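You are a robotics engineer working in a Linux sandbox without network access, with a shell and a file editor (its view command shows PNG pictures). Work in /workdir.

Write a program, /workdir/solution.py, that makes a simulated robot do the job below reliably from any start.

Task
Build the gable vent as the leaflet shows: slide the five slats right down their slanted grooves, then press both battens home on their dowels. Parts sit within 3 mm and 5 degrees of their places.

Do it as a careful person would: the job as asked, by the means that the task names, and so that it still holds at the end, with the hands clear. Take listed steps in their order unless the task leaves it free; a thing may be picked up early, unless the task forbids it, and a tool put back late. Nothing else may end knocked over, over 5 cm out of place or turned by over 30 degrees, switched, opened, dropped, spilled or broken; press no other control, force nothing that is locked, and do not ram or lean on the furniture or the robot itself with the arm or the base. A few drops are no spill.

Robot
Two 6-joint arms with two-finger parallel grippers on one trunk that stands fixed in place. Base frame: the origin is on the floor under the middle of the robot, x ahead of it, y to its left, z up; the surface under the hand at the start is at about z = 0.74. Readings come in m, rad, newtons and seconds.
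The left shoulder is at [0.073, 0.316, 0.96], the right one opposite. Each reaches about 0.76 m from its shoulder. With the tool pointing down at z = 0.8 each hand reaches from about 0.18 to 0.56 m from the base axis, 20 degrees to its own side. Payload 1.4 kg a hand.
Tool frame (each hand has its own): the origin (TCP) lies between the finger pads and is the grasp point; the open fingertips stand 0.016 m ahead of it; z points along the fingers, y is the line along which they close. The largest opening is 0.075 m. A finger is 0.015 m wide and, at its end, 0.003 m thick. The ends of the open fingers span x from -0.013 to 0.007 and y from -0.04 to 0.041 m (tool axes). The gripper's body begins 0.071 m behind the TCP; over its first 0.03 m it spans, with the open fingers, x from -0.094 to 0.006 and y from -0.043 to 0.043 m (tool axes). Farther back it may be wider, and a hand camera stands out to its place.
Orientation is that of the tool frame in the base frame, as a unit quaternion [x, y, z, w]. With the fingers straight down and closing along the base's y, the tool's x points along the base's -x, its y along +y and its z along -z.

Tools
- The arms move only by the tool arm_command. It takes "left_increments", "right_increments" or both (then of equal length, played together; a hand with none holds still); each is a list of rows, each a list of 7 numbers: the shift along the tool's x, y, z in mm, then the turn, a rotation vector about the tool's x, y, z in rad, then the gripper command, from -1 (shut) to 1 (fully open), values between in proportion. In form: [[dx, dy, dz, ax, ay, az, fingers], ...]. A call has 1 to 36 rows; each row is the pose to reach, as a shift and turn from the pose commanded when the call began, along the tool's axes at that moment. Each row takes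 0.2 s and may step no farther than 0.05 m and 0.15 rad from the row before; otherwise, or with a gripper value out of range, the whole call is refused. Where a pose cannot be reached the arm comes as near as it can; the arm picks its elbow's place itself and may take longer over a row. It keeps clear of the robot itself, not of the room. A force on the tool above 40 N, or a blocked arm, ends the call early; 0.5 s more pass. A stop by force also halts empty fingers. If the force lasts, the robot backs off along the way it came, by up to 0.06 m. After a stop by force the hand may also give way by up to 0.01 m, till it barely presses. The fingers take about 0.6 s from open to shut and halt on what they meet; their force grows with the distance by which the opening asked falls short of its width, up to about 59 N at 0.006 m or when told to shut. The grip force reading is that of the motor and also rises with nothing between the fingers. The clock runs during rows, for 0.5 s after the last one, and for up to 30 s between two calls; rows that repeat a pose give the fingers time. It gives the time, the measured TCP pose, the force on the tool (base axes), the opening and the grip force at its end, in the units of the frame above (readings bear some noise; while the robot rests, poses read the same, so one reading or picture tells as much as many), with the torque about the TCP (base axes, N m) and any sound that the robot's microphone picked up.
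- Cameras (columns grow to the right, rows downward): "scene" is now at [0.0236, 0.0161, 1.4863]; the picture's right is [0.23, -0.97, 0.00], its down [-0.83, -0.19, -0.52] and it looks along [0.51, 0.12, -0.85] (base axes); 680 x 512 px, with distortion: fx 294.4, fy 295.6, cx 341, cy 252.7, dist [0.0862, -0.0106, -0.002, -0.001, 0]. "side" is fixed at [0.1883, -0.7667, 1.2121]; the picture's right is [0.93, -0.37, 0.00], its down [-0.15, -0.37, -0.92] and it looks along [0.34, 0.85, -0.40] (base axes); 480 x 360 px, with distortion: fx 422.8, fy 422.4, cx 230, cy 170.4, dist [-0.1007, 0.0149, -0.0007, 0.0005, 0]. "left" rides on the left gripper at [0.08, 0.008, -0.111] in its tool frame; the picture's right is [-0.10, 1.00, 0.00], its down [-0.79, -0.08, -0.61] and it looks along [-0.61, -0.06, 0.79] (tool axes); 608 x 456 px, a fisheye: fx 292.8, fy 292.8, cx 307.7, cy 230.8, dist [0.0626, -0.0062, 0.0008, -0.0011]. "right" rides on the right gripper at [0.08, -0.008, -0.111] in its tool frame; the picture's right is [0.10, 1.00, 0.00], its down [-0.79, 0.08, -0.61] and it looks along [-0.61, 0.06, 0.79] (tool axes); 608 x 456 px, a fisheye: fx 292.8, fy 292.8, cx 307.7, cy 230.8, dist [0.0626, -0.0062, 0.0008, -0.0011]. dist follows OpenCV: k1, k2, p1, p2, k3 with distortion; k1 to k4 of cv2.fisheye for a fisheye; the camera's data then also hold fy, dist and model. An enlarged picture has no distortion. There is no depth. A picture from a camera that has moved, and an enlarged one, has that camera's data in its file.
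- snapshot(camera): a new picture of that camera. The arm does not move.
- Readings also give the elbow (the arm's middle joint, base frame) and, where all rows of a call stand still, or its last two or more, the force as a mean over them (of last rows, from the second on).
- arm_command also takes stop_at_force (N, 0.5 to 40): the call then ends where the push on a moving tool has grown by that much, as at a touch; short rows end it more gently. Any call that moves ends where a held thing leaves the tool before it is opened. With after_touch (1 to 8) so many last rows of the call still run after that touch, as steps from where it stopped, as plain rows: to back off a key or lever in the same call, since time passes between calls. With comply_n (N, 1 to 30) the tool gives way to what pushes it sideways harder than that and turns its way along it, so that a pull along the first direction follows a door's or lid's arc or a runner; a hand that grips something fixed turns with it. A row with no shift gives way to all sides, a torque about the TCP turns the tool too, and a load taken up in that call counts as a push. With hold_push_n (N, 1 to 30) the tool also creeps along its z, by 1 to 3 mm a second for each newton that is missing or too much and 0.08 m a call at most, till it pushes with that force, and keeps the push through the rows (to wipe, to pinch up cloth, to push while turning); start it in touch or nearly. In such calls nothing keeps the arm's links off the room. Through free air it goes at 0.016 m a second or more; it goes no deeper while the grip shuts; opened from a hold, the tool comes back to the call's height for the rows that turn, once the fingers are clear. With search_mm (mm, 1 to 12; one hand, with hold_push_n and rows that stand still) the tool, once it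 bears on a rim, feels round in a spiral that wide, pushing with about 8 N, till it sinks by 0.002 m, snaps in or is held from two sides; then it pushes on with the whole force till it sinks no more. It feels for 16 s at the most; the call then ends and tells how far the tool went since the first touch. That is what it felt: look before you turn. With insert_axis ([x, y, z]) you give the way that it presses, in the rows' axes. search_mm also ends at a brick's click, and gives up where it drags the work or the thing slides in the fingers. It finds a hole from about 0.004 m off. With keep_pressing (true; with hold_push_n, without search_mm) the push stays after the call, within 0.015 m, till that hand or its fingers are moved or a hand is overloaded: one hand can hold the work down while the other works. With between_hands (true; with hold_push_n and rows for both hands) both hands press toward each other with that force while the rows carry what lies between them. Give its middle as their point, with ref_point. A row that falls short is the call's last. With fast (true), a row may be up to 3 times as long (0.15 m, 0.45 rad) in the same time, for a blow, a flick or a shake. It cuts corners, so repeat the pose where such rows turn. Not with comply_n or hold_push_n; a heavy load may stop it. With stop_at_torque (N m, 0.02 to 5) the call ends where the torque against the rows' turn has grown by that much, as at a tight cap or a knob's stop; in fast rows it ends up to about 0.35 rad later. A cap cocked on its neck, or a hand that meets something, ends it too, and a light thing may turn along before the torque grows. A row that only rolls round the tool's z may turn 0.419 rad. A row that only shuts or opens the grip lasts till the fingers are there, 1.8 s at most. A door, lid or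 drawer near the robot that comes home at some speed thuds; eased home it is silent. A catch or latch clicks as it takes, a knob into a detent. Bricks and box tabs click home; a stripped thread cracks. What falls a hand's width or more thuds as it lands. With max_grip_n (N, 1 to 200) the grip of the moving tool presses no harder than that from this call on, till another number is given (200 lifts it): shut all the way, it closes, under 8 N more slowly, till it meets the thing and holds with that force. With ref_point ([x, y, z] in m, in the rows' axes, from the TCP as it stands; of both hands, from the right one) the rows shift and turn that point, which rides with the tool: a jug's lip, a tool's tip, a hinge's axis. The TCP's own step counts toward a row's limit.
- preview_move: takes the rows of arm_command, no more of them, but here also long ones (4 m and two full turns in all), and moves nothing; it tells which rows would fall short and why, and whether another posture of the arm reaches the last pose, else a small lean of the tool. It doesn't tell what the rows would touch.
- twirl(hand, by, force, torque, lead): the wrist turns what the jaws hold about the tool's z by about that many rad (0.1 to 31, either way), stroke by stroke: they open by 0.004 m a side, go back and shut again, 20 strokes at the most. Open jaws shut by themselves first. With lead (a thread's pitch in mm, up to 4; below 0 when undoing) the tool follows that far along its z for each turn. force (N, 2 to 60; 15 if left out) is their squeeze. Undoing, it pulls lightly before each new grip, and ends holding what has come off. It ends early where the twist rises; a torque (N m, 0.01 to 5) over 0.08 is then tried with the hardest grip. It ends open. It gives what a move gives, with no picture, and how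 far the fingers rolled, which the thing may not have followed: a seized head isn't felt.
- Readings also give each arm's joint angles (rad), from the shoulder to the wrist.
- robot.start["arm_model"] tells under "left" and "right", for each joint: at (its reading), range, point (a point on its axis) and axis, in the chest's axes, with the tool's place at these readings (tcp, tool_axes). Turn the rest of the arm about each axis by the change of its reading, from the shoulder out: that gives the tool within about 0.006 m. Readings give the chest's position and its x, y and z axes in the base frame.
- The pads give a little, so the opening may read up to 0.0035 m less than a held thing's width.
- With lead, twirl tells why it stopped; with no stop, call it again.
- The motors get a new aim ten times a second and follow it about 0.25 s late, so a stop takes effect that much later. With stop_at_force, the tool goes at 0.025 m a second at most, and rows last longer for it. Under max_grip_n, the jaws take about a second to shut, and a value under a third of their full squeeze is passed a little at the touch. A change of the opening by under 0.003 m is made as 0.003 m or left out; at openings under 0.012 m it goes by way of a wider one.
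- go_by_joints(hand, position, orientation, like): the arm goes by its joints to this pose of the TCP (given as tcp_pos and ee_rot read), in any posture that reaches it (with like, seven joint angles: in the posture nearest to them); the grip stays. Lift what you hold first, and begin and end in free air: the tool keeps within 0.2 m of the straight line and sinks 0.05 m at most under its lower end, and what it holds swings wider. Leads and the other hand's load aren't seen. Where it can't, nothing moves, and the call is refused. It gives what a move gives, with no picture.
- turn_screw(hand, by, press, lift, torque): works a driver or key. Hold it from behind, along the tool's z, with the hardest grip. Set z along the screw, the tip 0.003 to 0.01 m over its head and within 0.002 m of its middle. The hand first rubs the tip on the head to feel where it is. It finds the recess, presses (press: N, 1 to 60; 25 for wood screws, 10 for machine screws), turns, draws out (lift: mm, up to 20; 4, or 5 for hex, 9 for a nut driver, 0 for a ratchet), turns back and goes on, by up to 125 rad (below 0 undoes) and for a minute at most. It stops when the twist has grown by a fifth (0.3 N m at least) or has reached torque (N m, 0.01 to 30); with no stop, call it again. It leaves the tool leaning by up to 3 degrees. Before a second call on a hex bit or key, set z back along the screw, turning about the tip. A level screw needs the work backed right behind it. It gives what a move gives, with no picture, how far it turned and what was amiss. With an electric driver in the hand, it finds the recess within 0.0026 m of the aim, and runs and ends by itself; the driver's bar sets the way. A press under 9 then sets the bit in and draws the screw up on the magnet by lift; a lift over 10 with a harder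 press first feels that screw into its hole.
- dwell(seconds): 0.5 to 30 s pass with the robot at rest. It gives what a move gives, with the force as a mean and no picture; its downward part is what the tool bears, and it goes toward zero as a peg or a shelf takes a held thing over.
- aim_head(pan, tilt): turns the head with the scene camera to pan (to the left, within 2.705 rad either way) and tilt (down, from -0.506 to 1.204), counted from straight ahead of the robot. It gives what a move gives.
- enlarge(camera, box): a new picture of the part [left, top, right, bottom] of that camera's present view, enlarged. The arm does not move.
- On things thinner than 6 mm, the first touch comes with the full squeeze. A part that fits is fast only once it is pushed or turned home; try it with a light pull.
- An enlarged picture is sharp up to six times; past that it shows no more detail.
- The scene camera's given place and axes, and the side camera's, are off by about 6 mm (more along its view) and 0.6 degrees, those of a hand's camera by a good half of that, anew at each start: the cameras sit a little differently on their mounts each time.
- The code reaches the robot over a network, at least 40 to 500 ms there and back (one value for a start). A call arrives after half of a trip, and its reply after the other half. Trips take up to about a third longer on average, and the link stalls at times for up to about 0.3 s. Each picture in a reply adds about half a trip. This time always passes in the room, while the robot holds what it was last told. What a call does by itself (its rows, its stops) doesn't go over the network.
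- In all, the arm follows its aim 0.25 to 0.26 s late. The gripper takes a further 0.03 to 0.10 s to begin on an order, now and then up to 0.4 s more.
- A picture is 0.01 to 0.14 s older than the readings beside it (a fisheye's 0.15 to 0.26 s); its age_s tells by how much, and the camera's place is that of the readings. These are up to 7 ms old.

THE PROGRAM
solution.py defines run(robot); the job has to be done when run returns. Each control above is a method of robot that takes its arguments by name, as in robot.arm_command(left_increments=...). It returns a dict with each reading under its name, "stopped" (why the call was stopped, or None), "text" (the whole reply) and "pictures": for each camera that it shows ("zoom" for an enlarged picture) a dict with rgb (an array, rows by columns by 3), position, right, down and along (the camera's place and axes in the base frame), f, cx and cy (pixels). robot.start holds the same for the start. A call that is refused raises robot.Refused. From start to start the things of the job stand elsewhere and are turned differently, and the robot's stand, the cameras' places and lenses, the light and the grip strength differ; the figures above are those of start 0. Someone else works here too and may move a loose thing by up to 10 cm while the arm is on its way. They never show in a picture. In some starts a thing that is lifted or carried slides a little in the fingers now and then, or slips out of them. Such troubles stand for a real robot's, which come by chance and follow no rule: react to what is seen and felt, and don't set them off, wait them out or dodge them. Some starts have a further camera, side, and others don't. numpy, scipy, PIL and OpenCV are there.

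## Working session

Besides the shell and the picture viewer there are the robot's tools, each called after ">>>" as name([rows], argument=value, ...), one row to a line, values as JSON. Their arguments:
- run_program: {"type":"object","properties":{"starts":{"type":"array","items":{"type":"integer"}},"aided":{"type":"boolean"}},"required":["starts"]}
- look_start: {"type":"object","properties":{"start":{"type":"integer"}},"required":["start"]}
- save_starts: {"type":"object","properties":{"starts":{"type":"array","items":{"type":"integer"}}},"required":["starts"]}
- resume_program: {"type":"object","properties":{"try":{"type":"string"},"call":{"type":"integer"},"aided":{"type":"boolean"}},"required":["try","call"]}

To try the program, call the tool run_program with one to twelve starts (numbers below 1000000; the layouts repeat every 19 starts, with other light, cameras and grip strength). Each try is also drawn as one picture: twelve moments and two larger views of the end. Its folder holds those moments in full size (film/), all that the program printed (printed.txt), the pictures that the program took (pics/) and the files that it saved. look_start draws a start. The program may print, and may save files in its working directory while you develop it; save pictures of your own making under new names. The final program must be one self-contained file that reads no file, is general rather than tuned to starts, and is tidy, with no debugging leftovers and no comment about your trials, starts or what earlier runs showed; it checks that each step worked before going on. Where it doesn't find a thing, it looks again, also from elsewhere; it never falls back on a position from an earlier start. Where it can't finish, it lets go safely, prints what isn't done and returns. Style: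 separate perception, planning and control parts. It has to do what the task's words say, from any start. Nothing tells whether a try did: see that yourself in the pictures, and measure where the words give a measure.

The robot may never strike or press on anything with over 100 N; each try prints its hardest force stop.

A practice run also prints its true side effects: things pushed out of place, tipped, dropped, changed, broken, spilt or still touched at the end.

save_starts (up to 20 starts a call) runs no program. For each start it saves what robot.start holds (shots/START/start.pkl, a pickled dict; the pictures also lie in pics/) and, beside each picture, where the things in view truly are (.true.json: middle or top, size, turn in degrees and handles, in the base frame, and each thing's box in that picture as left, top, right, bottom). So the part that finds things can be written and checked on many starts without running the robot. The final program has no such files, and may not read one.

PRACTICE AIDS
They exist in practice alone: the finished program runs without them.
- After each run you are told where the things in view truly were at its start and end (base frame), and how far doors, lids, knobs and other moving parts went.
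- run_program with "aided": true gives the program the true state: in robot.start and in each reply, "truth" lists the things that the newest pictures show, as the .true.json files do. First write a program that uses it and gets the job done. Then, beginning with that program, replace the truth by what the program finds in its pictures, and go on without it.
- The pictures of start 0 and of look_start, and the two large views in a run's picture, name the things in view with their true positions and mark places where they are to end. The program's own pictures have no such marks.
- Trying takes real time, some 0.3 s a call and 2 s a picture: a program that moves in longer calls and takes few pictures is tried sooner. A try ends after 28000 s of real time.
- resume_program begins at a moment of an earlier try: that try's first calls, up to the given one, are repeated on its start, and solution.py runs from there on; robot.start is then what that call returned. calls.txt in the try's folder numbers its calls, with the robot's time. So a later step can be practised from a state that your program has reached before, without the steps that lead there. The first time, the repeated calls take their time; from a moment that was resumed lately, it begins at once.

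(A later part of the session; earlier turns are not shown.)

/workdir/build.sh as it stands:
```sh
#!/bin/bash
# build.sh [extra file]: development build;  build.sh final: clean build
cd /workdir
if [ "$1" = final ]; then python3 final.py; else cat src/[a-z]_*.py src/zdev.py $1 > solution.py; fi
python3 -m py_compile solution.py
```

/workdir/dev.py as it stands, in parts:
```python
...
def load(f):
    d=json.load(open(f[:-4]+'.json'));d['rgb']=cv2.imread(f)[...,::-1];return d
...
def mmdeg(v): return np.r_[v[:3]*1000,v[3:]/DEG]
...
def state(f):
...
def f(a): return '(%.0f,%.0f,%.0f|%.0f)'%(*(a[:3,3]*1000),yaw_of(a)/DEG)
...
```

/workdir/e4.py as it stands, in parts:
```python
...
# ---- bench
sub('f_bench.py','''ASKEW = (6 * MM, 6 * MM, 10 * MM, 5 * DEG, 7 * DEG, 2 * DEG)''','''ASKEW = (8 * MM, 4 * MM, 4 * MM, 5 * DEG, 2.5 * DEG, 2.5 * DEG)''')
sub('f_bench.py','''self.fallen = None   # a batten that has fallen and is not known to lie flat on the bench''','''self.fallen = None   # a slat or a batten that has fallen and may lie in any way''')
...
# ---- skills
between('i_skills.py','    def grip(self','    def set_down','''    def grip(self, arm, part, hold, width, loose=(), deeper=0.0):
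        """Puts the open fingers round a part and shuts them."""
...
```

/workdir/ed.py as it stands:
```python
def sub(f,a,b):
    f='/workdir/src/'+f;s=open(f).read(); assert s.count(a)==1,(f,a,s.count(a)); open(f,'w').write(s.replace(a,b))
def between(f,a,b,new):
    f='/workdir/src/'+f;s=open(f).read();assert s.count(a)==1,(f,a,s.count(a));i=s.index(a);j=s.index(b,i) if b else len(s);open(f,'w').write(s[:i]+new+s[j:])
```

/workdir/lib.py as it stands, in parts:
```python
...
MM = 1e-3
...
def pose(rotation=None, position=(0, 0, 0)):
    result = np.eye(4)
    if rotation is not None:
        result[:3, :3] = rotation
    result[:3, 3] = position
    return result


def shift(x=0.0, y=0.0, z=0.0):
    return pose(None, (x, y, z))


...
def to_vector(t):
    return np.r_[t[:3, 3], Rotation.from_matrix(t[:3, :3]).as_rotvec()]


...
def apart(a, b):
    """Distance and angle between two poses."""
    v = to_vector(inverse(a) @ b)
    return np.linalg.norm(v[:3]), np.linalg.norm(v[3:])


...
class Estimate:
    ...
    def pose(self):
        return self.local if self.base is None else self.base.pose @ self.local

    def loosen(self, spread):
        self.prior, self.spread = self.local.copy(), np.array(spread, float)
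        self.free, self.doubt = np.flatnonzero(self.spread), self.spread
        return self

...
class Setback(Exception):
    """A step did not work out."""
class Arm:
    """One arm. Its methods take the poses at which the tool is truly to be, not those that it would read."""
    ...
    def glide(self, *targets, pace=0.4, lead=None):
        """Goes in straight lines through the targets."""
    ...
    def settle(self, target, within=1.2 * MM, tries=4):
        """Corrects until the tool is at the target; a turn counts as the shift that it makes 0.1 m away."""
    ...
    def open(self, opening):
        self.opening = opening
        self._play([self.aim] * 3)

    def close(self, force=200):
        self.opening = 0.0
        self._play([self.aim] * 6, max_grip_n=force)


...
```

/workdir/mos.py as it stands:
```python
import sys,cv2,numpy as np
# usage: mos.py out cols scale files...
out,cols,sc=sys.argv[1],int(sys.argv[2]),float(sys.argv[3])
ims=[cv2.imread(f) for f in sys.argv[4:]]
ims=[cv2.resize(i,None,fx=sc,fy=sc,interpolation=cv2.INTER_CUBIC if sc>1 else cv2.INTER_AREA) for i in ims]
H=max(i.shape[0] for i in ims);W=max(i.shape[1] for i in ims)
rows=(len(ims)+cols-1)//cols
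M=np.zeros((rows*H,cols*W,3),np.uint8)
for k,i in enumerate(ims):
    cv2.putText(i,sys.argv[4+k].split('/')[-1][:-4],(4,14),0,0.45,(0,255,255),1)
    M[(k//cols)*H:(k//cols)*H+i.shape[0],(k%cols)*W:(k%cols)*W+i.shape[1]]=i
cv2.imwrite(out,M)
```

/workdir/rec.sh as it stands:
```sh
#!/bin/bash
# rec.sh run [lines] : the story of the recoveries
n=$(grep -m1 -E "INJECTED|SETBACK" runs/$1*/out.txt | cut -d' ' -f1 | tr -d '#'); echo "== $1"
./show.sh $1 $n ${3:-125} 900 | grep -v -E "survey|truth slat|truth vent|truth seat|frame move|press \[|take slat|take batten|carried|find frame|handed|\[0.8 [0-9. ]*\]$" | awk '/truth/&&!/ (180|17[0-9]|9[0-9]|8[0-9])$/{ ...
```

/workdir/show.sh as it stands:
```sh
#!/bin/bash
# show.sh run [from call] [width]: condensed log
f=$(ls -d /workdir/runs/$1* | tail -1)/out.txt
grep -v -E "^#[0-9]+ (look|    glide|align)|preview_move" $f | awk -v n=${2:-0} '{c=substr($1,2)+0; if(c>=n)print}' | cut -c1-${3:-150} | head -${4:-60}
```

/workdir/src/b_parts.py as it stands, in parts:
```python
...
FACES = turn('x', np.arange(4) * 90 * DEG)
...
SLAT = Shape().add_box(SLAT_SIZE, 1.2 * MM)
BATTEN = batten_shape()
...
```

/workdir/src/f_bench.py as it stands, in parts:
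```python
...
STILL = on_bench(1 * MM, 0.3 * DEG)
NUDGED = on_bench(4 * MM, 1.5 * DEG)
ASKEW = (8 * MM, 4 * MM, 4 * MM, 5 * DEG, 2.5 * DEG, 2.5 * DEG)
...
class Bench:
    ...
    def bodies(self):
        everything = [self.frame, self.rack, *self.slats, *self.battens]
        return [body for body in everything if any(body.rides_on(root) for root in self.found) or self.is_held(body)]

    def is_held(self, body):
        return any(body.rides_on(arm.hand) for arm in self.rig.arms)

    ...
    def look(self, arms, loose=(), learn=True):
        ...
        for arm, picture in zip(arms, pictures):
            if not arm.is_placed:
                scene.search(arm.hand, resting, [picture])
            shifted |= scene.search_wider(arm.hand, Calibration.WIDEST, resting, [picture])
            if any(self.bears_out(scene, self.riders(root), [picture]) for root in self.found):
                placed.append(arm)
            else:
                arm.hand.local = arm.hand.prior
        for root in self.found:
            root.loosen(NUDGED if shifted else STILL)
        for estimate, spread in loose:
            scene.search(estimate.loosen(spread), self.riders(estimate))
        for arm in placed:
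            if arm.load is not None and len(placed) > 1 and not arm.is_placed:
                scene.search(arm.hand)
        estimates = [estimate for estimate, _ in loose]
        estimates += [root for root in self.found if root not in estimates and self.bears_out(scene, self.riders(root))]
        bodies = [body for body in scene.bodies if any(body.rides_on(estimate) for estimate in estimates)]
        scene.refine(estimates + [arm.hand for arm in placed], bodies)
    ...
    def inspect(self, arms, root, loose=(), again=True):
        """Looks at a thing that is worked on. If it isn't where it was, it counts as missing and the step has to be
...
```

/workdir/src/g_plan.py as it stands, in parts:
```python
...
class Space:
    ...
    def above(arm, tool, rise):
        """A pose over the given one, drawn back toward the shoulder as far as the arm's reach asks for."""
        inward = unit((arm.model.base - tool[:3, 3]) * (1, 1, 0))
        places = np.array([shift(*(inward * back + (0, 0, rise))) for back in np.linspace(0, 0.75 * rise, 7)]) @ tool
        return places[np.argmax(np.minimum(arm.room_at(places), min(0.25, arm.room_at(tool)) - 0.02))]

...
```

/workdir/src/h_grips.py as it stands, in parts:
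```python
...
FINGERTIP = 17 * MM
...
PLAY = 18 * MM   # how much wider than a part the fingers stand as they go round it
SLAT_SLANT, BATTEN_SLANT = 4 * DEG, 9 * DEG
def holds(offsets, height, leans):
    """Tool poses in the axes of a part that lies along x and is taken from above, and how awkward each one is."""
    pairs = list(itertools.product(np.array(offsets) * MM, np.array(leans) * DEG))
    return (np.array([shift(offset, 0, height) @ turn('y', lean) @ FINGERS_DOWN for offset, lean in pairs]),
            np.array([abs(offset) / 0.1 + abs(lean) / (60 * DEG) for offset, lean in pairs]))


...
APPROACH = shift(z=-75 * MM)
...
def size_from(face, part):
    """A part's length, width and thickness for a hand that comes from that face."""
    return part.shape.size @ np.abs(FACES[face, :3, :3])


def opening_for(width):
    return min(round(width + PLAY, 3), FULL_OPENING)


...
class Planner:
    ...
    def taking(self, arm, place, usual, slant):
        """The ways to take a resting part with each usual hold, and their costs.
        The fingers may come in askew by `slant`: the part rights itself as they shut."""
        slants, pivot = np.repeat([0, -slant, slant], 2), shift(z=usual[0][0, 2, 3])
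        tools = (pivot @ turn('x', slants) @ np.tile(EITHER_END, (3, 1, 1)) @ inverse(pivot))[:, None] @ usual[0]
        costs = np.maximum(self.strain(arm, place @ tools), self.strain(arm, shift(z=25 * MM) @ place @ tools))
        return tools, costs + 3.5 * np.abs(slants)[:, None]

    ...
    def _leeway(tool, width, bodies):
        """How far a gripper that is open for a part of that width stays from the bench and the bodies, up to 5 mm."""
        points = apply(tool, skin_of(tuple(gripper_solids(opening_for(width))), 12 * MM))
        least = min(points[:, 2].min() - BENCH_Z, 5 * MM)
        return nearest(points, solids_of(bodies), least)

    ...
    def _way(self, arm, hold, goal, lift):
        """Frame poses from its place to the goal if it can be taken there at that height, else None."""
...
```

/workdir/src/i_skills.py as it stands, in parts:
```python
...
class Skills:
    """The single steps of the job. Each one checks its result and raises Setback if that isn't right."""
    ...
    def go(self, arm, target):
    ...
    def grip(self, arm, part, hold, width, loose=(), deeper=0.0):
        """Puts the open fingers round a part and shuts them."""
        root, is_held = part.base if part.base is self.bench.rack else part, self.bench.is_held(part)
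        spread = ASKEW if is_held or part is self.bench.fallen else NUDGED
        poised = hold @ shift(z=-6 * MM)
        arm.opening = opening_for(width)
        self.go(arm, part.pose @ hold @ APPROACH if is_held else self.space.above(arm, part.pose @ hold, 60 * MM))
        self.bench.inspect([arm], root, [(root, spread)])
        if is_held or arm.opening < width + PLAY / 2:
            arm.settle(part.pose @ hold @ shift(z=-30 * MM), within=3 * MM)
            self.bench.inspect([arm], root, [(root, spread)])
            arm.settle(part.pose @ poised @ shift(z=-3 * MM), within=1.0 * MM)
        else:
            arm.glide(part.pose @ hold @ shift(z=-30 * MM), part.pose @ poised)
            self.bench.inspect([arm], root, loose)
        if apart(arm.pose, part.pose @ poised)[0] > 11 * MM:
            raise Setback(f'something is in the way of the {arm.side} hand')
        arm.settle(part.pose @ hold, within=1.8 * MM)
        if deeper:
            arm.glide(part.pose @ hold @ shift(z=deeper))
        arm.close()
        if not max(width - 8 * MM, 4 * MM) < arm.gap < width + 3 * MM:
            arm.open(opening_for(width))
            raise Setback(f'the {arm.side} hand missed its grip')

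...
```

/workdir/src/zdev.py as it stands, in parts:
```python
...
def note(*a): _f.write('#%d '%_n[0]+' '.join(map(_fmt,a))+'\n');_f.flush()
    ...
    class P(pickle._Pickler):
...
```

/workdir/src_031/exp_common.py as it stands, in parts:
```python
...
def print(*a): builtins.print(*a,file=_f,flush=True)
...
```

```bash
cd /workdir && sed -i 's/take slat|/heights|heard: snap| rack |take slat|/' rec.sh; for s in 19 21 23; do ./rec.sh 036_start$s 34 100; done;  ./rec.sh 036_start20 8 100
```

```text
== 036_start19
#44 INJECTED DROP 0.601 slat4@(540,100,931|-76.6)
#47 SETBACK injected
#73 places slat4@(574,109,809|103.5)
#73    truth cedar slat [0.573, 0.105, 0.809] -77 90
#73 pick up left [ 80.   16.2   0.   89.  -15.7 -15.7]
#89 meeting left 4.95 (360,100,940|150.0) [ 79.   11.5   0.   89.  -15.5 -15.5] [-60.  -0. -31.   0.
#107 SETBACK the right hand missed its grip
#117 meeting left 3.83 (360,100,940|180.0) [ 76.3  14.2  27.8  82.8 -16.2 -14.6] [-60.  -0. -31.  -0
#132 SETBACK the right hand missed its grip
#141 meeting left 3.81 (420,-100,940|150.0) [ 60.5  15.8  27.6  84.8 -17.4 -13.7] [-60.  -0. -31.  -
#157 SETBACK the right hand missed its grip
#167 meeting left 3.1 (420,-100,940|150.0) [ 58.   15.2  22.5  82.3 -18.2 -13.4] [-60.  -0. -31.  -0
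#183 SETBACK the right hand missed its grip
#192 meeting left 3.11 (480,100,940|150.0) [ 53.4  13.1  29.1  83.1 -17.7 -14.8] [-85.  -0. -31.  -0
#209 meeting right 1.22 (420,0,940|180.0) [-84.7  -0.  -31.1  -0.  -19.8   0. ] [   0.    0.   31.  
#251 shifted
#296 INJECTED DROP 0.916 slat2@(454,104,870|-77.3)
#299 SETBACK injected
#323 places slat2@(447,92,781|97.9)
#323    truth cedar slat [0.446, 0.09, 0.781] -82 89
#323 pick up right [-60.  -16.2   0.    0.  127.3 127.3]
#341 meeting right 2.45 (480,-100,940|0.0) [ -58.6  -16.3    0.     0.  -127.3 -127.3] [  30.    0. 
#409 shifted
#532 frame frame@(456,-31,804|-78.2)
== 036_start21
#65 INJECTED DROP 0.356 slat4@(491,164,909|171.3)
#68 SETBACK injected
#90 places slat4@(505,138,744|174.8)
#90    truth cedar slat [0.502, 0.142, 0.745] 175 90
#90 pick up left [40.  16.2  0.  90.  -0.   0. ]
#102 meeting left 5.03 (420,-100,1000|150.0) [40.  12.5  0.  90.  -0.  -0. ] [-60.  -0. -31.  -0.  -
#120 meeting right 4.6 (480,100,940|0.0) [-61.   -0.  -31.6  -0.   -0.1   0. ] [   0.    0.   31.   
#142   ! arm_command stopped in row 18 (left hand): the held thing left the tool; the commanded pose
#142 SETBACK the left hand has lost its load
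#164 places slat4@(541,-60,781|11.4)
#164    truth cedar slat [0.539, -0.056, 0.782] 12 87
#164 pick up right [ -60.    16.2   -0.    -0.   127.3 -127.3]
#174 meeting right 3.68 (360,-100,940|120.0) [ -59.6   11.7   -0.    -0.1 -127.2  127.2] [  30.    -
#223 INJECTED DROP 0.323 slat3@(398,291,995|-120.5)
#224   ! arm_command None heard: thud
#226 SETBACK injected
#234 find rack@(440,317,787|-118.0) 0.847 [0.85 0.64 0.63 0.6 0.54]
#251 places slat3@(388,304,805|61.9)
#251 pick up left [   0.     0.    31.     0.   179.4   14.1]
#261 SETBACK the left hand missed its grip
#270 find rack@(439,317,787|-118.2) 0.85 [0.85 0.65 0.63 0.63 0.53]
#287 places slat3@(388,304,806|61.9)
#287 pick up left [   0.     0.    31.     1.2  169.5   13.3]
#295 SETBACK the left hand missed its grip
#303 find rack@(445,317,787|-116.9) 0.831 [0.83 0.62 0.83 0.61 0.51]
#318 places slat3@(390,304,806|63.1)
#318 pick up left [-30.   0.  31.   0. 180.   0.]
#325   ! arm_command None heard: thud
== 036_start23
#66 INJECTED DROP 0.52 slat4@(484,204,895|-86.6)
#69 SETBACK injected
#76 find rack@(419,267,787|-86.8) 0.85 [0.82 0.85 0.45 0.46 0.48]
#93 places slat4@(508,214,792|92.5)
#93 pick up right [-85.    0.   31.    2.2 159.6  12.6]
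#104 meeting right 3.59 (480,0,940|0.0) [ -85.4    0.   -30.6  -31.4    0.  -177.2] [   0.    0.   3
#186 INJECTED DROP 0.942 slat2@(421,-53,865|-79.9)
#189 SETBACK injected
#214 places slat2@(417,-54,809|111.1)
#214    truth cedar slat [0.413, -0.051, 0.809] -69 90
#214 pick up right [-85.   16.2  -0.   90.   -0.    0. ]
#227 meeting right 2.43 (420,0,1000|180.0) [-84.2  12.4  -0.   90.   -0.2  -0.2] [   0.    0.   31. 
== 036_start20
#45 INJECTED DROP 0.424 slat4@(555,110,956|-75.8)
#46   ! arm_command None heard: thud
#48 SETBACK injected
#72 places slat4@(661,68,801|-173.9)
#72    truth cedar slat [0.66, 0.067, 0.801] -173 90
#72 SETBACK the fallen part lies where no hand gets at it
#97 places slat4@(662,68,801|-173.7)
#97    truth cedar slat [0.66, 0.067, 0.801] -173 90
```

```bash
cd /workdir && awk '{c=substr($1,2)+0; if(c>=89&&c<=107)print}' runs/036_start19/out.txt | grep -v preview | cut -c1-170; ls runs/036_start19/look09* runs/036_start19/look10* runs/036_start19/look12*; echo; awk '{c=substr($1,2)+0; if(c>=120&&c<=142)print}' runs/036_start21/out.txt | grep -v preview | cut -c1-170
```

```text
#89     glide l 6 [ 1.6 -1.1  4.   0.3  0.2 -0.1] [-2.2  0.4 -2.1] room 0.31
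#89 meeting left 4.95 (360,100,940|150.0) [ 79.   11.5   0.   89.  -15.5 -15.5] [-60.  -0. -31.   0.   0. 180.]
#96 look r[ 1.4  0.6  1.5 -0.5 -0.1 -0. ] slat4:0.73(18) frame:0.95(112) rack:0.88(110)
#97     glide r 3 [ 1.3  2.9 -0.1 -0.4 -0.1  0.1] [-0.4 -1.1 -0.5] room 0.35
#98     glide r 1 [-1.  -1.9  0.4  0.2 -0.2 -0.1] [ 0.  -0.7  1.3] room 0.35
#99 look r[-0.4 -0.8  0.8  0.  -0.  -0. ] slat4:0.82(16) frame:0.94(101) rack:0.91(102)
#100     glide r 2 [ 0.4 -2.1  0.3  0.6  0.1 -0.2] [-0.2 -0.9  0.2] room 0.36
#101     glide r 1 [-0.8 -0.8  0.4  0.1 -0.1 -0.1] [ 0.3 -0.3  0.4] room 0.36
#102     glide r 1 [ 1.   0.1 -0.3 -0.2  0.   0. ] [-0.8  0.   0.5] room 0.36
#103     glide r 1 [-0.8  0.1  0.3 -0.2 -0.1 -0.2] [ 0.5 -0.5  0.2] room 0.36
#104     glide r 1 [-0.4  3.8  0.5 -0.7  0.1  0.1] [-0.7 -1.3 -0.3] room 0.37
#105     glide r 1 [ 0.7 -1.1 -0.2  0.1  0.   0.1] [ 0.   0.4 -0.8] room 0.37
#107 SETBACK the right hand missed its grip
runs/036_start19/look096.jpg
runs/036_start19/look099.jpg
runs/036_start19/look123.jpg
runs/036_start19/look125.jpg

#120 meeting right 4.6 (480,100,940|0.0) [-61.   -0.  -31.6  -0.   -0.1   0. ] [   0.    0.   31.    0.  160.    0.]
#127 look l[-1.7 -1.4  0.   0.2 -0.1 -0.6] slat4:0.95(18) rack:0.86(41) batten0:0.72(24) frame:0.95(137)
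#128     glide l 4 [ 1.6 -1.4 -0.   0.5  0.5  0. ] [-0.7  0.4  1.4] room 0.25
#129 look l[ 0.3 -0.3 -0.1 -0.1 -0.1 -0. ] slat4:0.87(18) rack:0.87(21) batten0:0.73(25) frame:0.95(132)
#130     glide l 1 [-0.8  1.1  0.2 -0.1 -0.2  0.1] [-1.7  0.6  0.5] room 0.20
#131     glide l 1 [-0.6  1.1  0.3 -0.  -0.2 -0.1] [ 0.1  0.4 -0.3] room 0.20
#132     glide l 1 [ 0.4 -0.9  0.3 -0.1 -0.2  0.1] [-0.4  0.4 -0.5] room 0.20
#133     glide l 1 [ 0.3 -0.1  0.2 -0.   0.3 -0.3] [-0.9 -0.5  0.1] room 0.19
#134     glide l 1 [ 0.5  0.2 -0.4  0.1  0.5 -0. ] [-1.4 -0.2  1.5] room 0.21
#137     glide r 6 [-1.1 -3.4 -0.4  0.4  0.2 -0.7] [ 0.9  0.4 -0.5] room 0.29
#142   ! arm_command stopped in row 18 (left hand): the held thing left the tool; the commanded pose is now the measured one heard: thud
#142 SETBACK the left hand has lost its loadls: cannot access 'runs/036_start19/look10*': No such file or directory
```

```bash
cd /workdir && python3 mos.py v/a.png 2 0.8 runs/036_start19/look096.jpg runs/036_start19/look099.jpg runs/036_start19/look123.jpg runs/036_start19/look125.jpg; sed -n '135,143p' runs/036_start21/calls.txt | cut -c1-200
```

```text
135 299.4 s arm_command
136 301.1 s arm_command
137 304.3 s arm_command
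138 304.7 s preview_move
139 311.6 s arm_command
140 313.9 s arm_command
141 314.6 s preview_move
142 318.8 s arm_command
143 319.2 s preview_move
```

View /workdir/v/a.png

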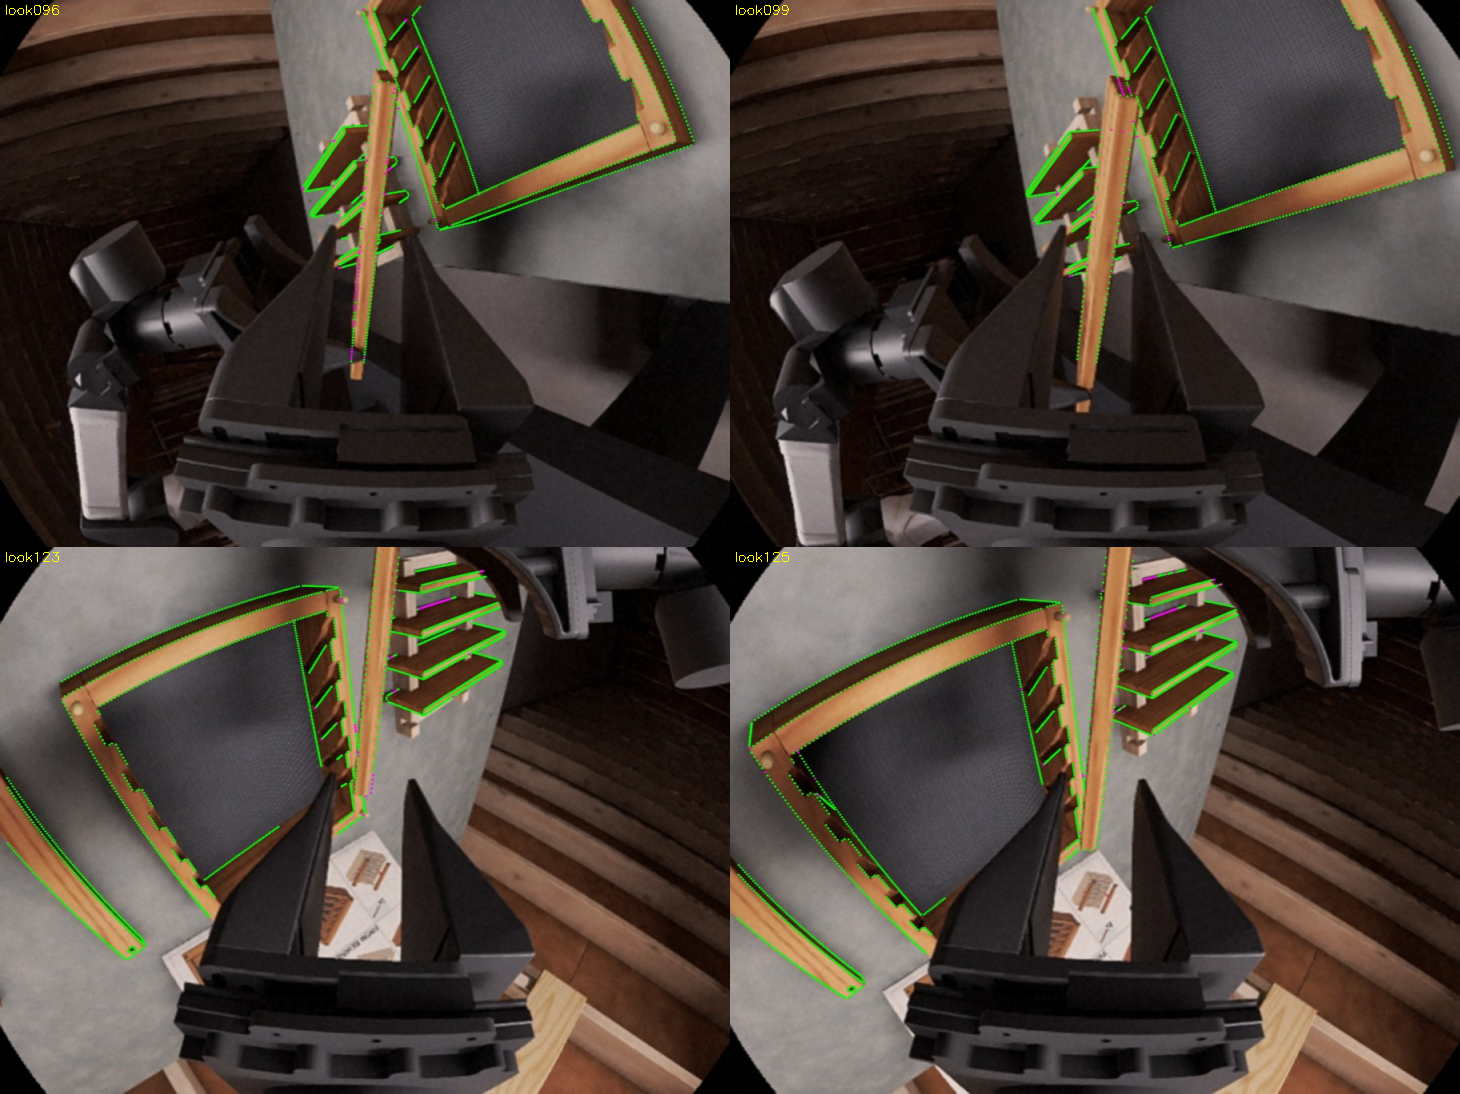

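```bash
cd /workdir && awk '{c=substr($1,2)+0; if(c>=251&&c<=262||c>=318&&c<=400)print}' runs/036_start21/out.txt | grep -v -E "preview|survey|truth vent|truth slat rack|glide" | cut -c1-150 | head -40; ls runs/036_start21/look25* runs/036_start21/look32*; python3 mos.py v/a.png 2 0.7 runs/036_start21/look24[5-9].jpg runs/036_start21/look25*.jpg | tail -1
```

```text
#251 look l[-0.3 -0.1  0.5 -0.3 -0.1 -0.2] rack:0.71(100)
#251 places slat3@(392,289,748|-120.2) [ 0.  0.  0.] [0.8 0.03 0.1 0.43 0.47]
#251 places slat3@(388,304,805|61.9) [-35.2  -0.   -0. ] [0.65 0.9 0.9 0.9 0.9 0.9 0.46]
#251    truth cedar slat [0.339, 0.373, 0.787] -118 0
#251    truth cedar slat [0.386, 0.351, 0.787] -118 6
#251    truth cedar slat [0.436, 0.322, 0.787] -118 0
#251    truth cedar slat [0.385, 0.308, 0.805] -118 35
#251    truth cedar slat [0.595, -0.078, 0.774] 91 45
#251 pick up left [   0.     0.    31.     0.   179.4   14.1]
#256 look l[-0.6  0.4 -0.1  0.4  0.  -0.1] slat3:0.97(17) rack:0.85(62) frame:0.96(36)
#258 look l[-0.2 -0.2 -0.2 -0.   0.  -0.1] rack:0.72(51) frame:0.95(13) slat3:0.67(14)
#261 SETBACK the left hand missed its grip
#318 look l[-0.9  0.6 -0.2 -0.3 -0.5  0.4] batten0:0.70(21) frame:0.91(92)
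#318 places slat3@(388,304,748|62.1) [ 0.  0.  0.] [0.8 0.03 0.11 0.35 0.35]
#318 places slat3@(390,304,806|63.1) [-26.6  -0.   -0. ] [0.65 0.87 0.87 0.87 0.87 0.87 0.87]
#318    truth cedar slat [0.343, 0.37, 0.787] -117 0
#318    truth cedar slat [0.391, 0.349, 0.787] -117 6
#318    truth cedar slat [0.441, 0.321, 0.787] -117 0
#318    truth cedar slat [0.386, 0.308, 0.807] -117 27
#318    truth cedar slat [0.595, -0.078, 0.774] 91 45
#318 pick up left [-30.   0.  31.   0. 180.   0.]
#321 look l[ 0.4  0.2 -0.   0.1  0.2  0. ] slat3:0.97(17) frame:0.95(50) rack:0.77(67)
#323 look l[-1.3 -0.1 -0.4 -0.  -0.1 -0.1] frame:0.93(28) rack:0.67(52) slat3:0.82(15)
#325   ! arm_command None heard: thud
#335 look l[ 0.6 -0.9  0.7 -0.1  0.1  0.1] r[ 0.2  0.3 -0.4 -0.1  0.1  0.1] slat3:0.61(11)/0.97(26) frame:0.93(116)/0.96(117)
#341 look l[-0.8 -0.5 -0.2 -0.1 -0.2  0.1] r[-0.1 -0.   0.   0.  -0.  -0. ] slat3:0.56(11)/0.97(26) frame:0.91(115)/0.95(112)
#341 align [-0.4 -2.5 -0.1 -0.4  1.1  0.9]
#344 look l[-0.5 -0.3 -0.2 -0.  -0.   0.1] r[-0.   0.   0.1 -0.  -0.   0. ] slat3:0.58(11)/0.98(26) frame:0.89(115)/0.95(112)
#344 align [ 0.2 -0.3  1.1  0.2  0.5  1.2]
#348 look l[-0.5 -0.3 -0.8  0.  -0.   0.2] r[-0.  -0.1 -0.  -0.  -0.   0. ] slat3:0.62(11)/0.97(24) frame:0.91(101)/0.96(100)
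#348 entered [  0.6   0.9  55.8   0.6   1.8  56.4]
#353 look l[ 1.8  0.7  1.2 -0.1  0.1 -0.2] r[ 0.1  0.1 -0.  -0.   0.   0. ] slat3:0.85(17)/0.99(8) frame:0.93(126)/0.96(120)
#353 heights [-0.1  0.5] 0.894 25.5
#353    truth seat [-0.   0.6 -0.6] 45
#353 take slat [   0.    0.   31. -180.    0.    0.]
#357 look l[ 0.2 -0.  -1.4  0.5 -0.1  0. ] rack:0.87(69)
#359 look l[-0.3  0.5  0.8  0.2 -0.   0. ] slat2:0.84(13) rack:0.89(61)
#371 look l[ 0.6 -0.6  1.9 -0.4 -0.1  0.2] r[-1.1 -0.1  0.7 -0.1 -0.2  0.1] slat2:0.60(10)/0.97(25) batten0:0.88(17)/0.00(0) frame:0.94(130)/0.95(141)
#376 look l[-1.1 -1.6 -0.7 -0.  -0.1  0.1] r[ 0.  -0.1  0.1  0.   0.  -0. ] slat2:0.59(10)/0.99(25) frame:0.94(128)/0.95(137) rack:0.00(0)/0.87(23)
#376 align [-1.3  2.1  0.4 -1.3  2.3  0.7]
runs/036_start21/look251.jpg
runs/036_start21/look256.jpg
runs/036_start21/look258.jpg
runs/036_start21/look321.jpg
runs/036_start21/look323.jpg
```

View /workdir/v/a.png

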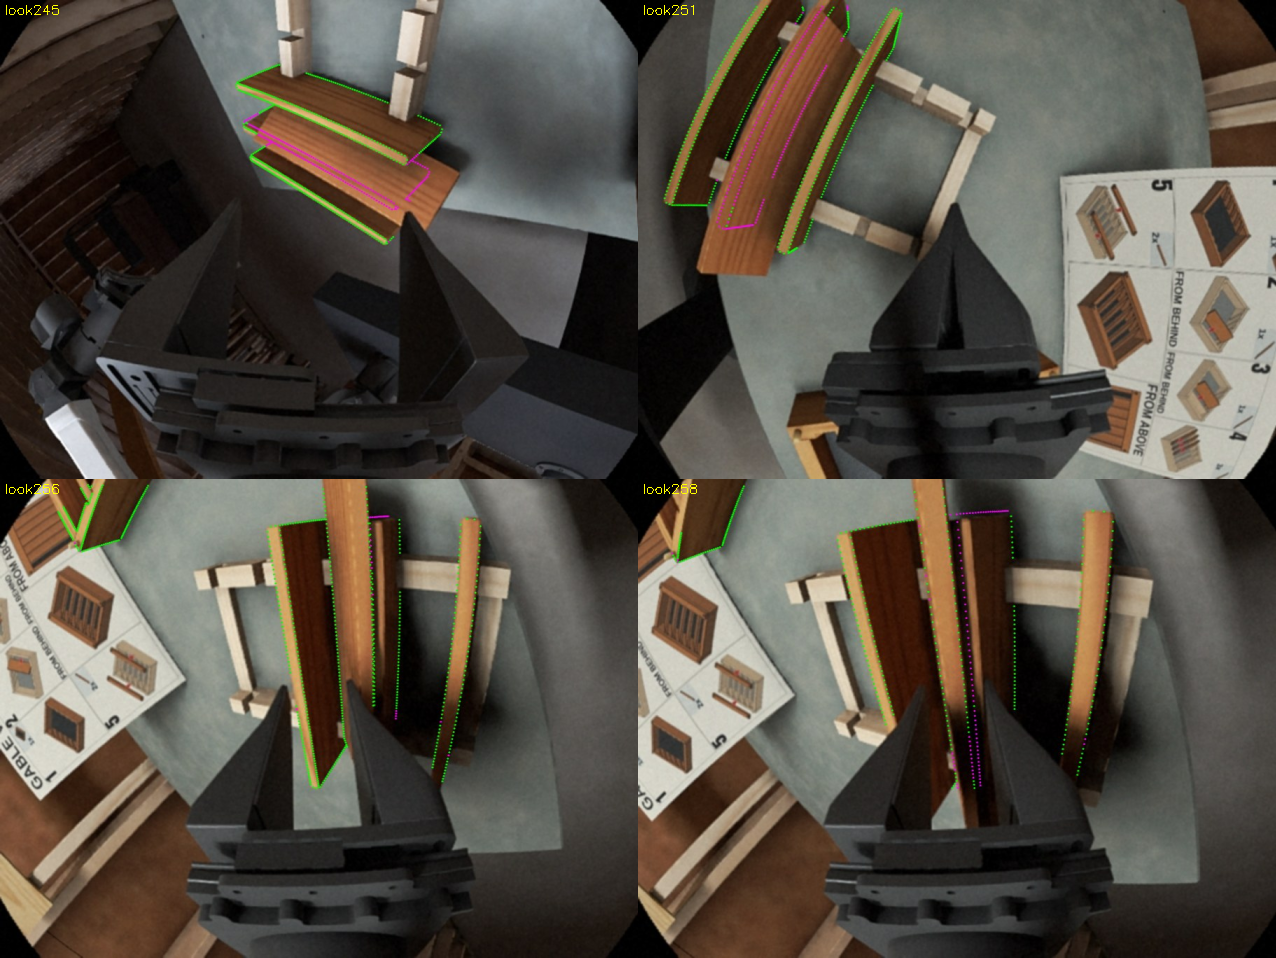

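```bash
cd /workdir && ls runs/036_start20/state* | head -3; cat > t37.py <<'E'
from dev import *
import sys
J=state(sys.argv[1]);B=J.bench;P=J.planner;part=B.fallen;print(f(part.pose),np.round(part.pose[:3,:3],2),f(B.frame.pose))
others=[b for b in B.bodies() if b is not part]
for arm in J.rig.arms:
  for face in np.flatnonzero((part.pose@FACES)[:,2,2]>.3):
    th=size_from(face,part)[2]
    H=holds((0,-40,40,-80,80,-100,100),FINGERTIP+max(4*MM-th/2,th/2-21*MM),(0,-20,20,-40,40))
    tools,costs=P.taking(arm,part.pose@FACES[face],H,BATTEN_SLANT)
    for t,c in sorted(zip(FACES[face]@tools[np.isfinite(costs)],costs[np.isfinite(costs)]),key=lambda x:x[1])[:6]:
        print(arm.side,face,mmdeg(to_vector(t)),'%.2f'%c,'%.1f'%(1000*P._leeway(part.pose@t,size_from(face,part)[1],others)))
E
python3 t37.py $(ls runs/036_start20/state* | sed -n 2p)
```

```text
runs/036_start20/state048.pkl
runs/036_start20/state072.pkl
runs/036_start20/state097.pkl
(661,68,801|-174) [[-0.86  0.5  -0.11]
 [-0.09  0.06  0.99]
 [ 0.5   0.86 -0.01]] (495,-65,804|-82)
```

```bash
cd /workdir && python3 - <<'E'
from ed import *
between('i_skills.py',"        root, is_held = part.base if part.base","        if apart(arm.pose, part.pose @ poised)[0] > 11","""        root, is_held = part.base if part.base is self.bench.rack else part, self.bench.is_held(part)
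        eyes, spread = self.rig.arms if is_held else [arm], ASKEW if is_held or part is self.bench.fallen else NUDGED
        poised = hold @ shift(z=-6 * MM)
        arm.opening = opening_for(width)
        self.go(arm, part.pose @ hold @ APPROACH if is_held else self.space.above(arm, part.pose @ hold, 60 * MM))
        self.bench.inspect(eyes, root, [(root, spread)])
        if is_held or arm.opening < width + PLAY / 2:
            arm.settle(part.pose @ hold @ shift(z=-30 * MM), within=3 * MM)
            self.bench.inspect(eyes, root, [(root, spread)])
            arm.settle(part.pose @ poised @ shift(z=-3 * MM), within=1.0 * MM)
        else:
            arm.glide(part.pose @ hold @ shift(z=-30 * MM), part.pose @ poised)
            self.bench.inspect(eyes, root, loose)
""")
sub('f_bench.py',"""        for root in self.found:
            root.loosen(NUDGED if shifted else STILL)
""","""        if placed:
            placed += [arm for arm in arms if arm not in placed and arm.load in dict(loose)]
        for root in self.found:
            root.loosen(NUDGED if shifted else STILL)
""")
E
grep -n "look .*[lr]?" runs/03[3-6]*/out.txt | wc -l; grep -h "look .*[lr]?" runs/03[3-6]*/out.txt | cut -c1-150 | awk 'NR%6==0' | head -12
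```

```text
1
```

```bash
cd /workdir && cat > inj5.py <<'E'

# ---- fault injection (development only): parts fall in the lift or on their way
_cnt={};_rng=np.random.default_rng();_lift={'slat':{1,5},'batten':{1}};_way={'slat':{3},'batten':{2}}
def _drop(arm):
    note('INJECTED DROP',arm.load)
    arm.open(arm.gap+14*MM);load,arm.load=arm.load,None
    arm.glide(arm.pose@shift(z=-25*MM));arm.close();arm.load=load
    raise Setback('injected')
def _count(key):
    _cnt[key]=_cnt.get(key,0)+1;return _cnt[key]
_pick=Skills.pick_up
def _pick2(self,arm,part,hold,rise,loose=()):
    kind='slat' if part.shape is SLAT else 'batten'
    if _count(kind+'lift') in _lift[kind]:
        _pick(self,arm,part,hold,_rng.uniform(31*MM,rise),loose);_drop(arm)
    _pick(self,arm,part,hold,rise,loose)
Skills.pick_up=_pick2
_travel=Arm.travel
def _travel2(self,path):
    if self.load is not None and self.load.shape in(SLAT,BATTEN) and 'fit_' in ''.join(f.name for f in __import__('traceback').extract_stack()):
        kind='slat' if self.load.shape is SLAT else 'batten'
        if _count(kind) in _way[kind]:
            u=_rng.uniform(.05,1.);k=int(u*len(path));P=[self.joints,*path];k=min(k,len(path)-1)
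            _travel(self,list(path[:k])+[P[k]+(u*len(path)-k)*(P[k+1]-P[k])]);_drop(self)
    return _travel(self,path)
Arm.travel=_travel2
E
./build.sh inj5.py
```

```text
(no output)
```

>>> run_program(starts=[22,25,27,28,31], aided=true)

```text
start 22: the program ran to its end; ended at 1039 s after 539 calls; force stops 0; side effects: none; picture: runs/037_start22/film.png
truly, at the start (base frame, m): vent frame middle [0.499, 0.03, 0.779], turned -11.0 degrees; cedar slat middle [0.397, 0.428, 0.787], turned -112.0 degrees; cedar slat middle [0.448, 0.407, 0.787], turned -112.0 degrees; cedar slat middle [0.499, 0.386, 0.787], turned -112.0 degrees; cedar slat middle [0.55, 0.365, 0.787], turned -112.0 degrees; cedar slat middle [0.601, 0.345, 0.787], turned -112.0 degrees; cedar batten middle [0.45, -0.203, 0.748], turned -92.0 degrees; cedar batten middle [0.495, -0.277, 0.748], turned -92.0 degrees; slat rack middle [0.499, 0.386, 0.757], turned -112.0 degrees
truly, at the end (base frame, m): vent frame middle [0.488, 0.061, 0.779], turned -61.0 degrees; cedar slat middle [0.414, 0.021, 0.774], turned 119.0 degrees; cedar slat middle [0.455, 0.043, 0.774], turned 119.0 degrees; cedar slat middle [0.495, 0.065, 0.774], turned -61.0 degrees; cedar slat middle [0.535, 0.087, 0.774], turned 119.0 degrees; cedar slat middle [0.576, 0.109, 0.774], turned 119.0 degrees; cedar batten middle [0.429, 0.166, 0.812], turned -61.0 degrees; cedar batten middle [0.545, -0.044, 0.812], turned -61.0 degrees; slat rack middle [0.501, 0.386, 0.757], turned -112.0 degrees

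start 25: the program ran to its end; ended at 1159 s after 557 calls; force stops 0; side effects: none; picture: runs/037_start25/film.png
truly, at the start (base frame, m): vent frame middle [0.425, 0.009, 0.779], turned 80.0 degrees; cedar slat middle [0.432, 0.323, 0.787], turned -85.0 degrees; cedar slat middle [0.486, 0.327, 0.787], turned -85.0 degrees; cedar slat middle [0.541, 0.332, 0.787], turned -85.0 degrees; cedar slat middle [0.596, 0.336, 0.787], turned -85.0 degrees; cedar slat middle [0.651, 0.341, 0.787], turned -85.0 degrees; cedar batten middle [0.471, -0.215, 0.748], turned -93.0 degrees; cedar batten middle [0.509, -0.283, 0.748], turned 94.0 degrees; slat rack middle [0.541, 0.332, 0.757], turned -85.0 degrees
truly, at the end (base frame, m): vent frame middle [0.364, -0.003, 0.779], turned 179.0 degrees; cedar slat middle [0.365, 0.081, 0.774], turned -1.0 degrees; cedar slat middle [0.364, 0.035, 0.774], turned -1.0 degrees; cedar slat middle [0.365, -0.011, 0.774], turned 179.0 degrees; cedar slat middle [0.363, -0.057, 0.774], turned -1.0 degrees; cedar slat middle [0.362, -0.103, 0.774], turned 179.0 degrees; cedar batten middle [0.484, -0.005, 0.812], turned -1.0 degrees; cedar batten middle [0.244, -0.001, 0.812], turned 179.0 degrees; slat rack middle [0.546, 0.331, 0.757], turned -85.0 degrees

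start 27: the program ran to its end; ended at 1032 s after 565 calls; force stops 0; side effects: none; picture: runs/037_start27/film.png
truly, at the start (base frame, m): vent frame middle [0.576, -0.021, 0.779], turned 6.0 degrees; cedar slat middle [0.407, 0.311, 0.787], turned -72.0 degrees; cedar slat middle [0.459, 0.328, 0.787], turned -72.0 degrees; cedar slat middle [0.512, 0.345, 0.787], turned -72.0 degrees; cedar slat middle [0.564, 0.362, 0.787], turned -72.0 degrees; cedar slat middle [0.616, 0.38, 0.787], turned -72.0 degrees; cedar batten middle [0.5, -0.251, 0.748], turned -88.0 degrees; cedar batten middle [0.523, -0.323, 0.748], turned 95.0 degrees; slat rack middle [0.512, 0.345, 0.757], turned -72.0 degrees
truly, at the end (base frame, m): vent frame middle [0.494, -0.063, 0.779], turned -80.0 degrees; cedar slat middle [0.412, -0.076, 0.774], turned -80.0 degrees; cedar slat middle [0.457, -0.068, 0.774], turned -80.0 degrees; cedar slat middle [0.503, -0.061, 0.774], turned -80.0 degrees; cedar slat middle [0.548, -0.053, 0.774], turned -80.0 degrees; cedar slat middle [0.593, -0.045, 0.774], turned -80.0 degrees; cedar batten middle [0.474, 0.055, 0.812], turned -80.0 degrees; cedar batten middle [0.514, -0.181, 0.812], turned -80.0 degrees; slat rack middle [0.512, 0.346, 0.757], turned -72.0 degrees

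start 28: the program ran to its end; ended at 834 s after 324 calls; force stops 1, the hardest at 40 N; side effects: none; picture: runs/037_start28/film.png
truly, at the start (base frame, m): vent frame middle [0.554, -0.067, 0.779], turned -68.0 degrees; cedar slat middle [0.413, 0.25, 0.787], turned -89.0 degrees; cedar slat middle [0.468, 0.25, 0.787], turned -89.0 degrees; cedar slat middle [0.523, 0.251, 0.787], turned -89.0 degrees; cedar slat middle [0.578, 0.252, 0.787], turned -89.0 degrees; cedar slat middle [0.633, 0.252, 0.787], turned -89.0 degrees; cedar batten middle [0.56, -0.3, 0.748], turned -82.0 degrees; cedar batten middle [0.52, -0.463, 0.748], turned -84.0 degrees; slat rack middle [0.523, 0.251, 0.757], turned -89.0 degrees
truly, at the end (base frame, m): vent frame middle [0.507, -0.065, 0.779], turned -81.0 degrees; cedar slat middle [0.444, 0.25, 0.787], turned -92.0 degrees; cedar slat middle [0.498, 0.248, 0.787], turned -92.0 degrees; cedar slat middle [0.554, 0.245, 0.787], turned -92.0 degrees; cedar slat middle [0.608, 0.244, 0.787], turned -92.0 degrees; cedar slat middle [0.711, 0.244, 0.764], turned -92.0 degrees; cedar batten middle [0.56, -0.3, 0.748], turned -82.0 degrees; cedar batten middle [0.52, -0.463, 0.748], turned -84.0 degrees
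Not done: 5 of the slats and 2 of the battens are not home (a fallen part is not to be found).

start 31: the program ran to its end; ended at 1166 s after 503 calls; force stops 0; side effects: vent slat3 on the floor; vent slat4 is still touched; picture: runs/037_start31/film.png
truly, at the start (base frame, m): vent frame middle [0.527, -0.114, 0.779], turned 84.0 degrees; cedar slat middle [0.415, 0.244, 0.787], turned -114.0 degrees; cedar slat middle [0.465, 0.222, 0.787], turned -114.0 degrees; cedar slat middle [0.516, 0.2, 0.787], turned -114.0 degrees; cedar slat middle [0.566, 0.178, 0.787], turned -114.0 degrees; cedar slat middle [0.616, 0.156, 0.787], turned -114.0 degrees; cedar batten middle [0.526, -0.291, 0.748], turned -90.0 degrees; cedar batten middle [0.528, -0.438, 0.748], turned -91.0 degrees; slat rack middle [0.516, 0.2, 0.757], turned -114.0 degrees
truly, at the end (base frame, m): vent frame middle [0.42, -0.006, 0.799], turned 179.0 degrees; cedar slat middle [0.335, 0.279, 0.787], turned -114.0 degrees; cedar slat middle [0.386, 0.259, 0.787], turned -114.0 degrees; cedar slat middle [0.215, 0.192, 0.005], turned 138.0 degrees; cedar slat middle [0.288, 0.518, 0.957], turned 0.0 degrees; cedar slat middle [0.419, -0.104, 0.78], turned -1.0 degrees; cedar batten middle [0.526, -0.291, 0.748], turned -90.0 degrees; cedar batten middle [0.528, -0.438, 0.748], turned -91.0 degrees; slat rack middle [0.435, 0.235, 0.757], turned -114.0 degrees
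Not done: 3 of the slats and 2 of the battens are not home (not all parts are to be found).
Not done: clearing the hands (the left arm finds no free way).
```

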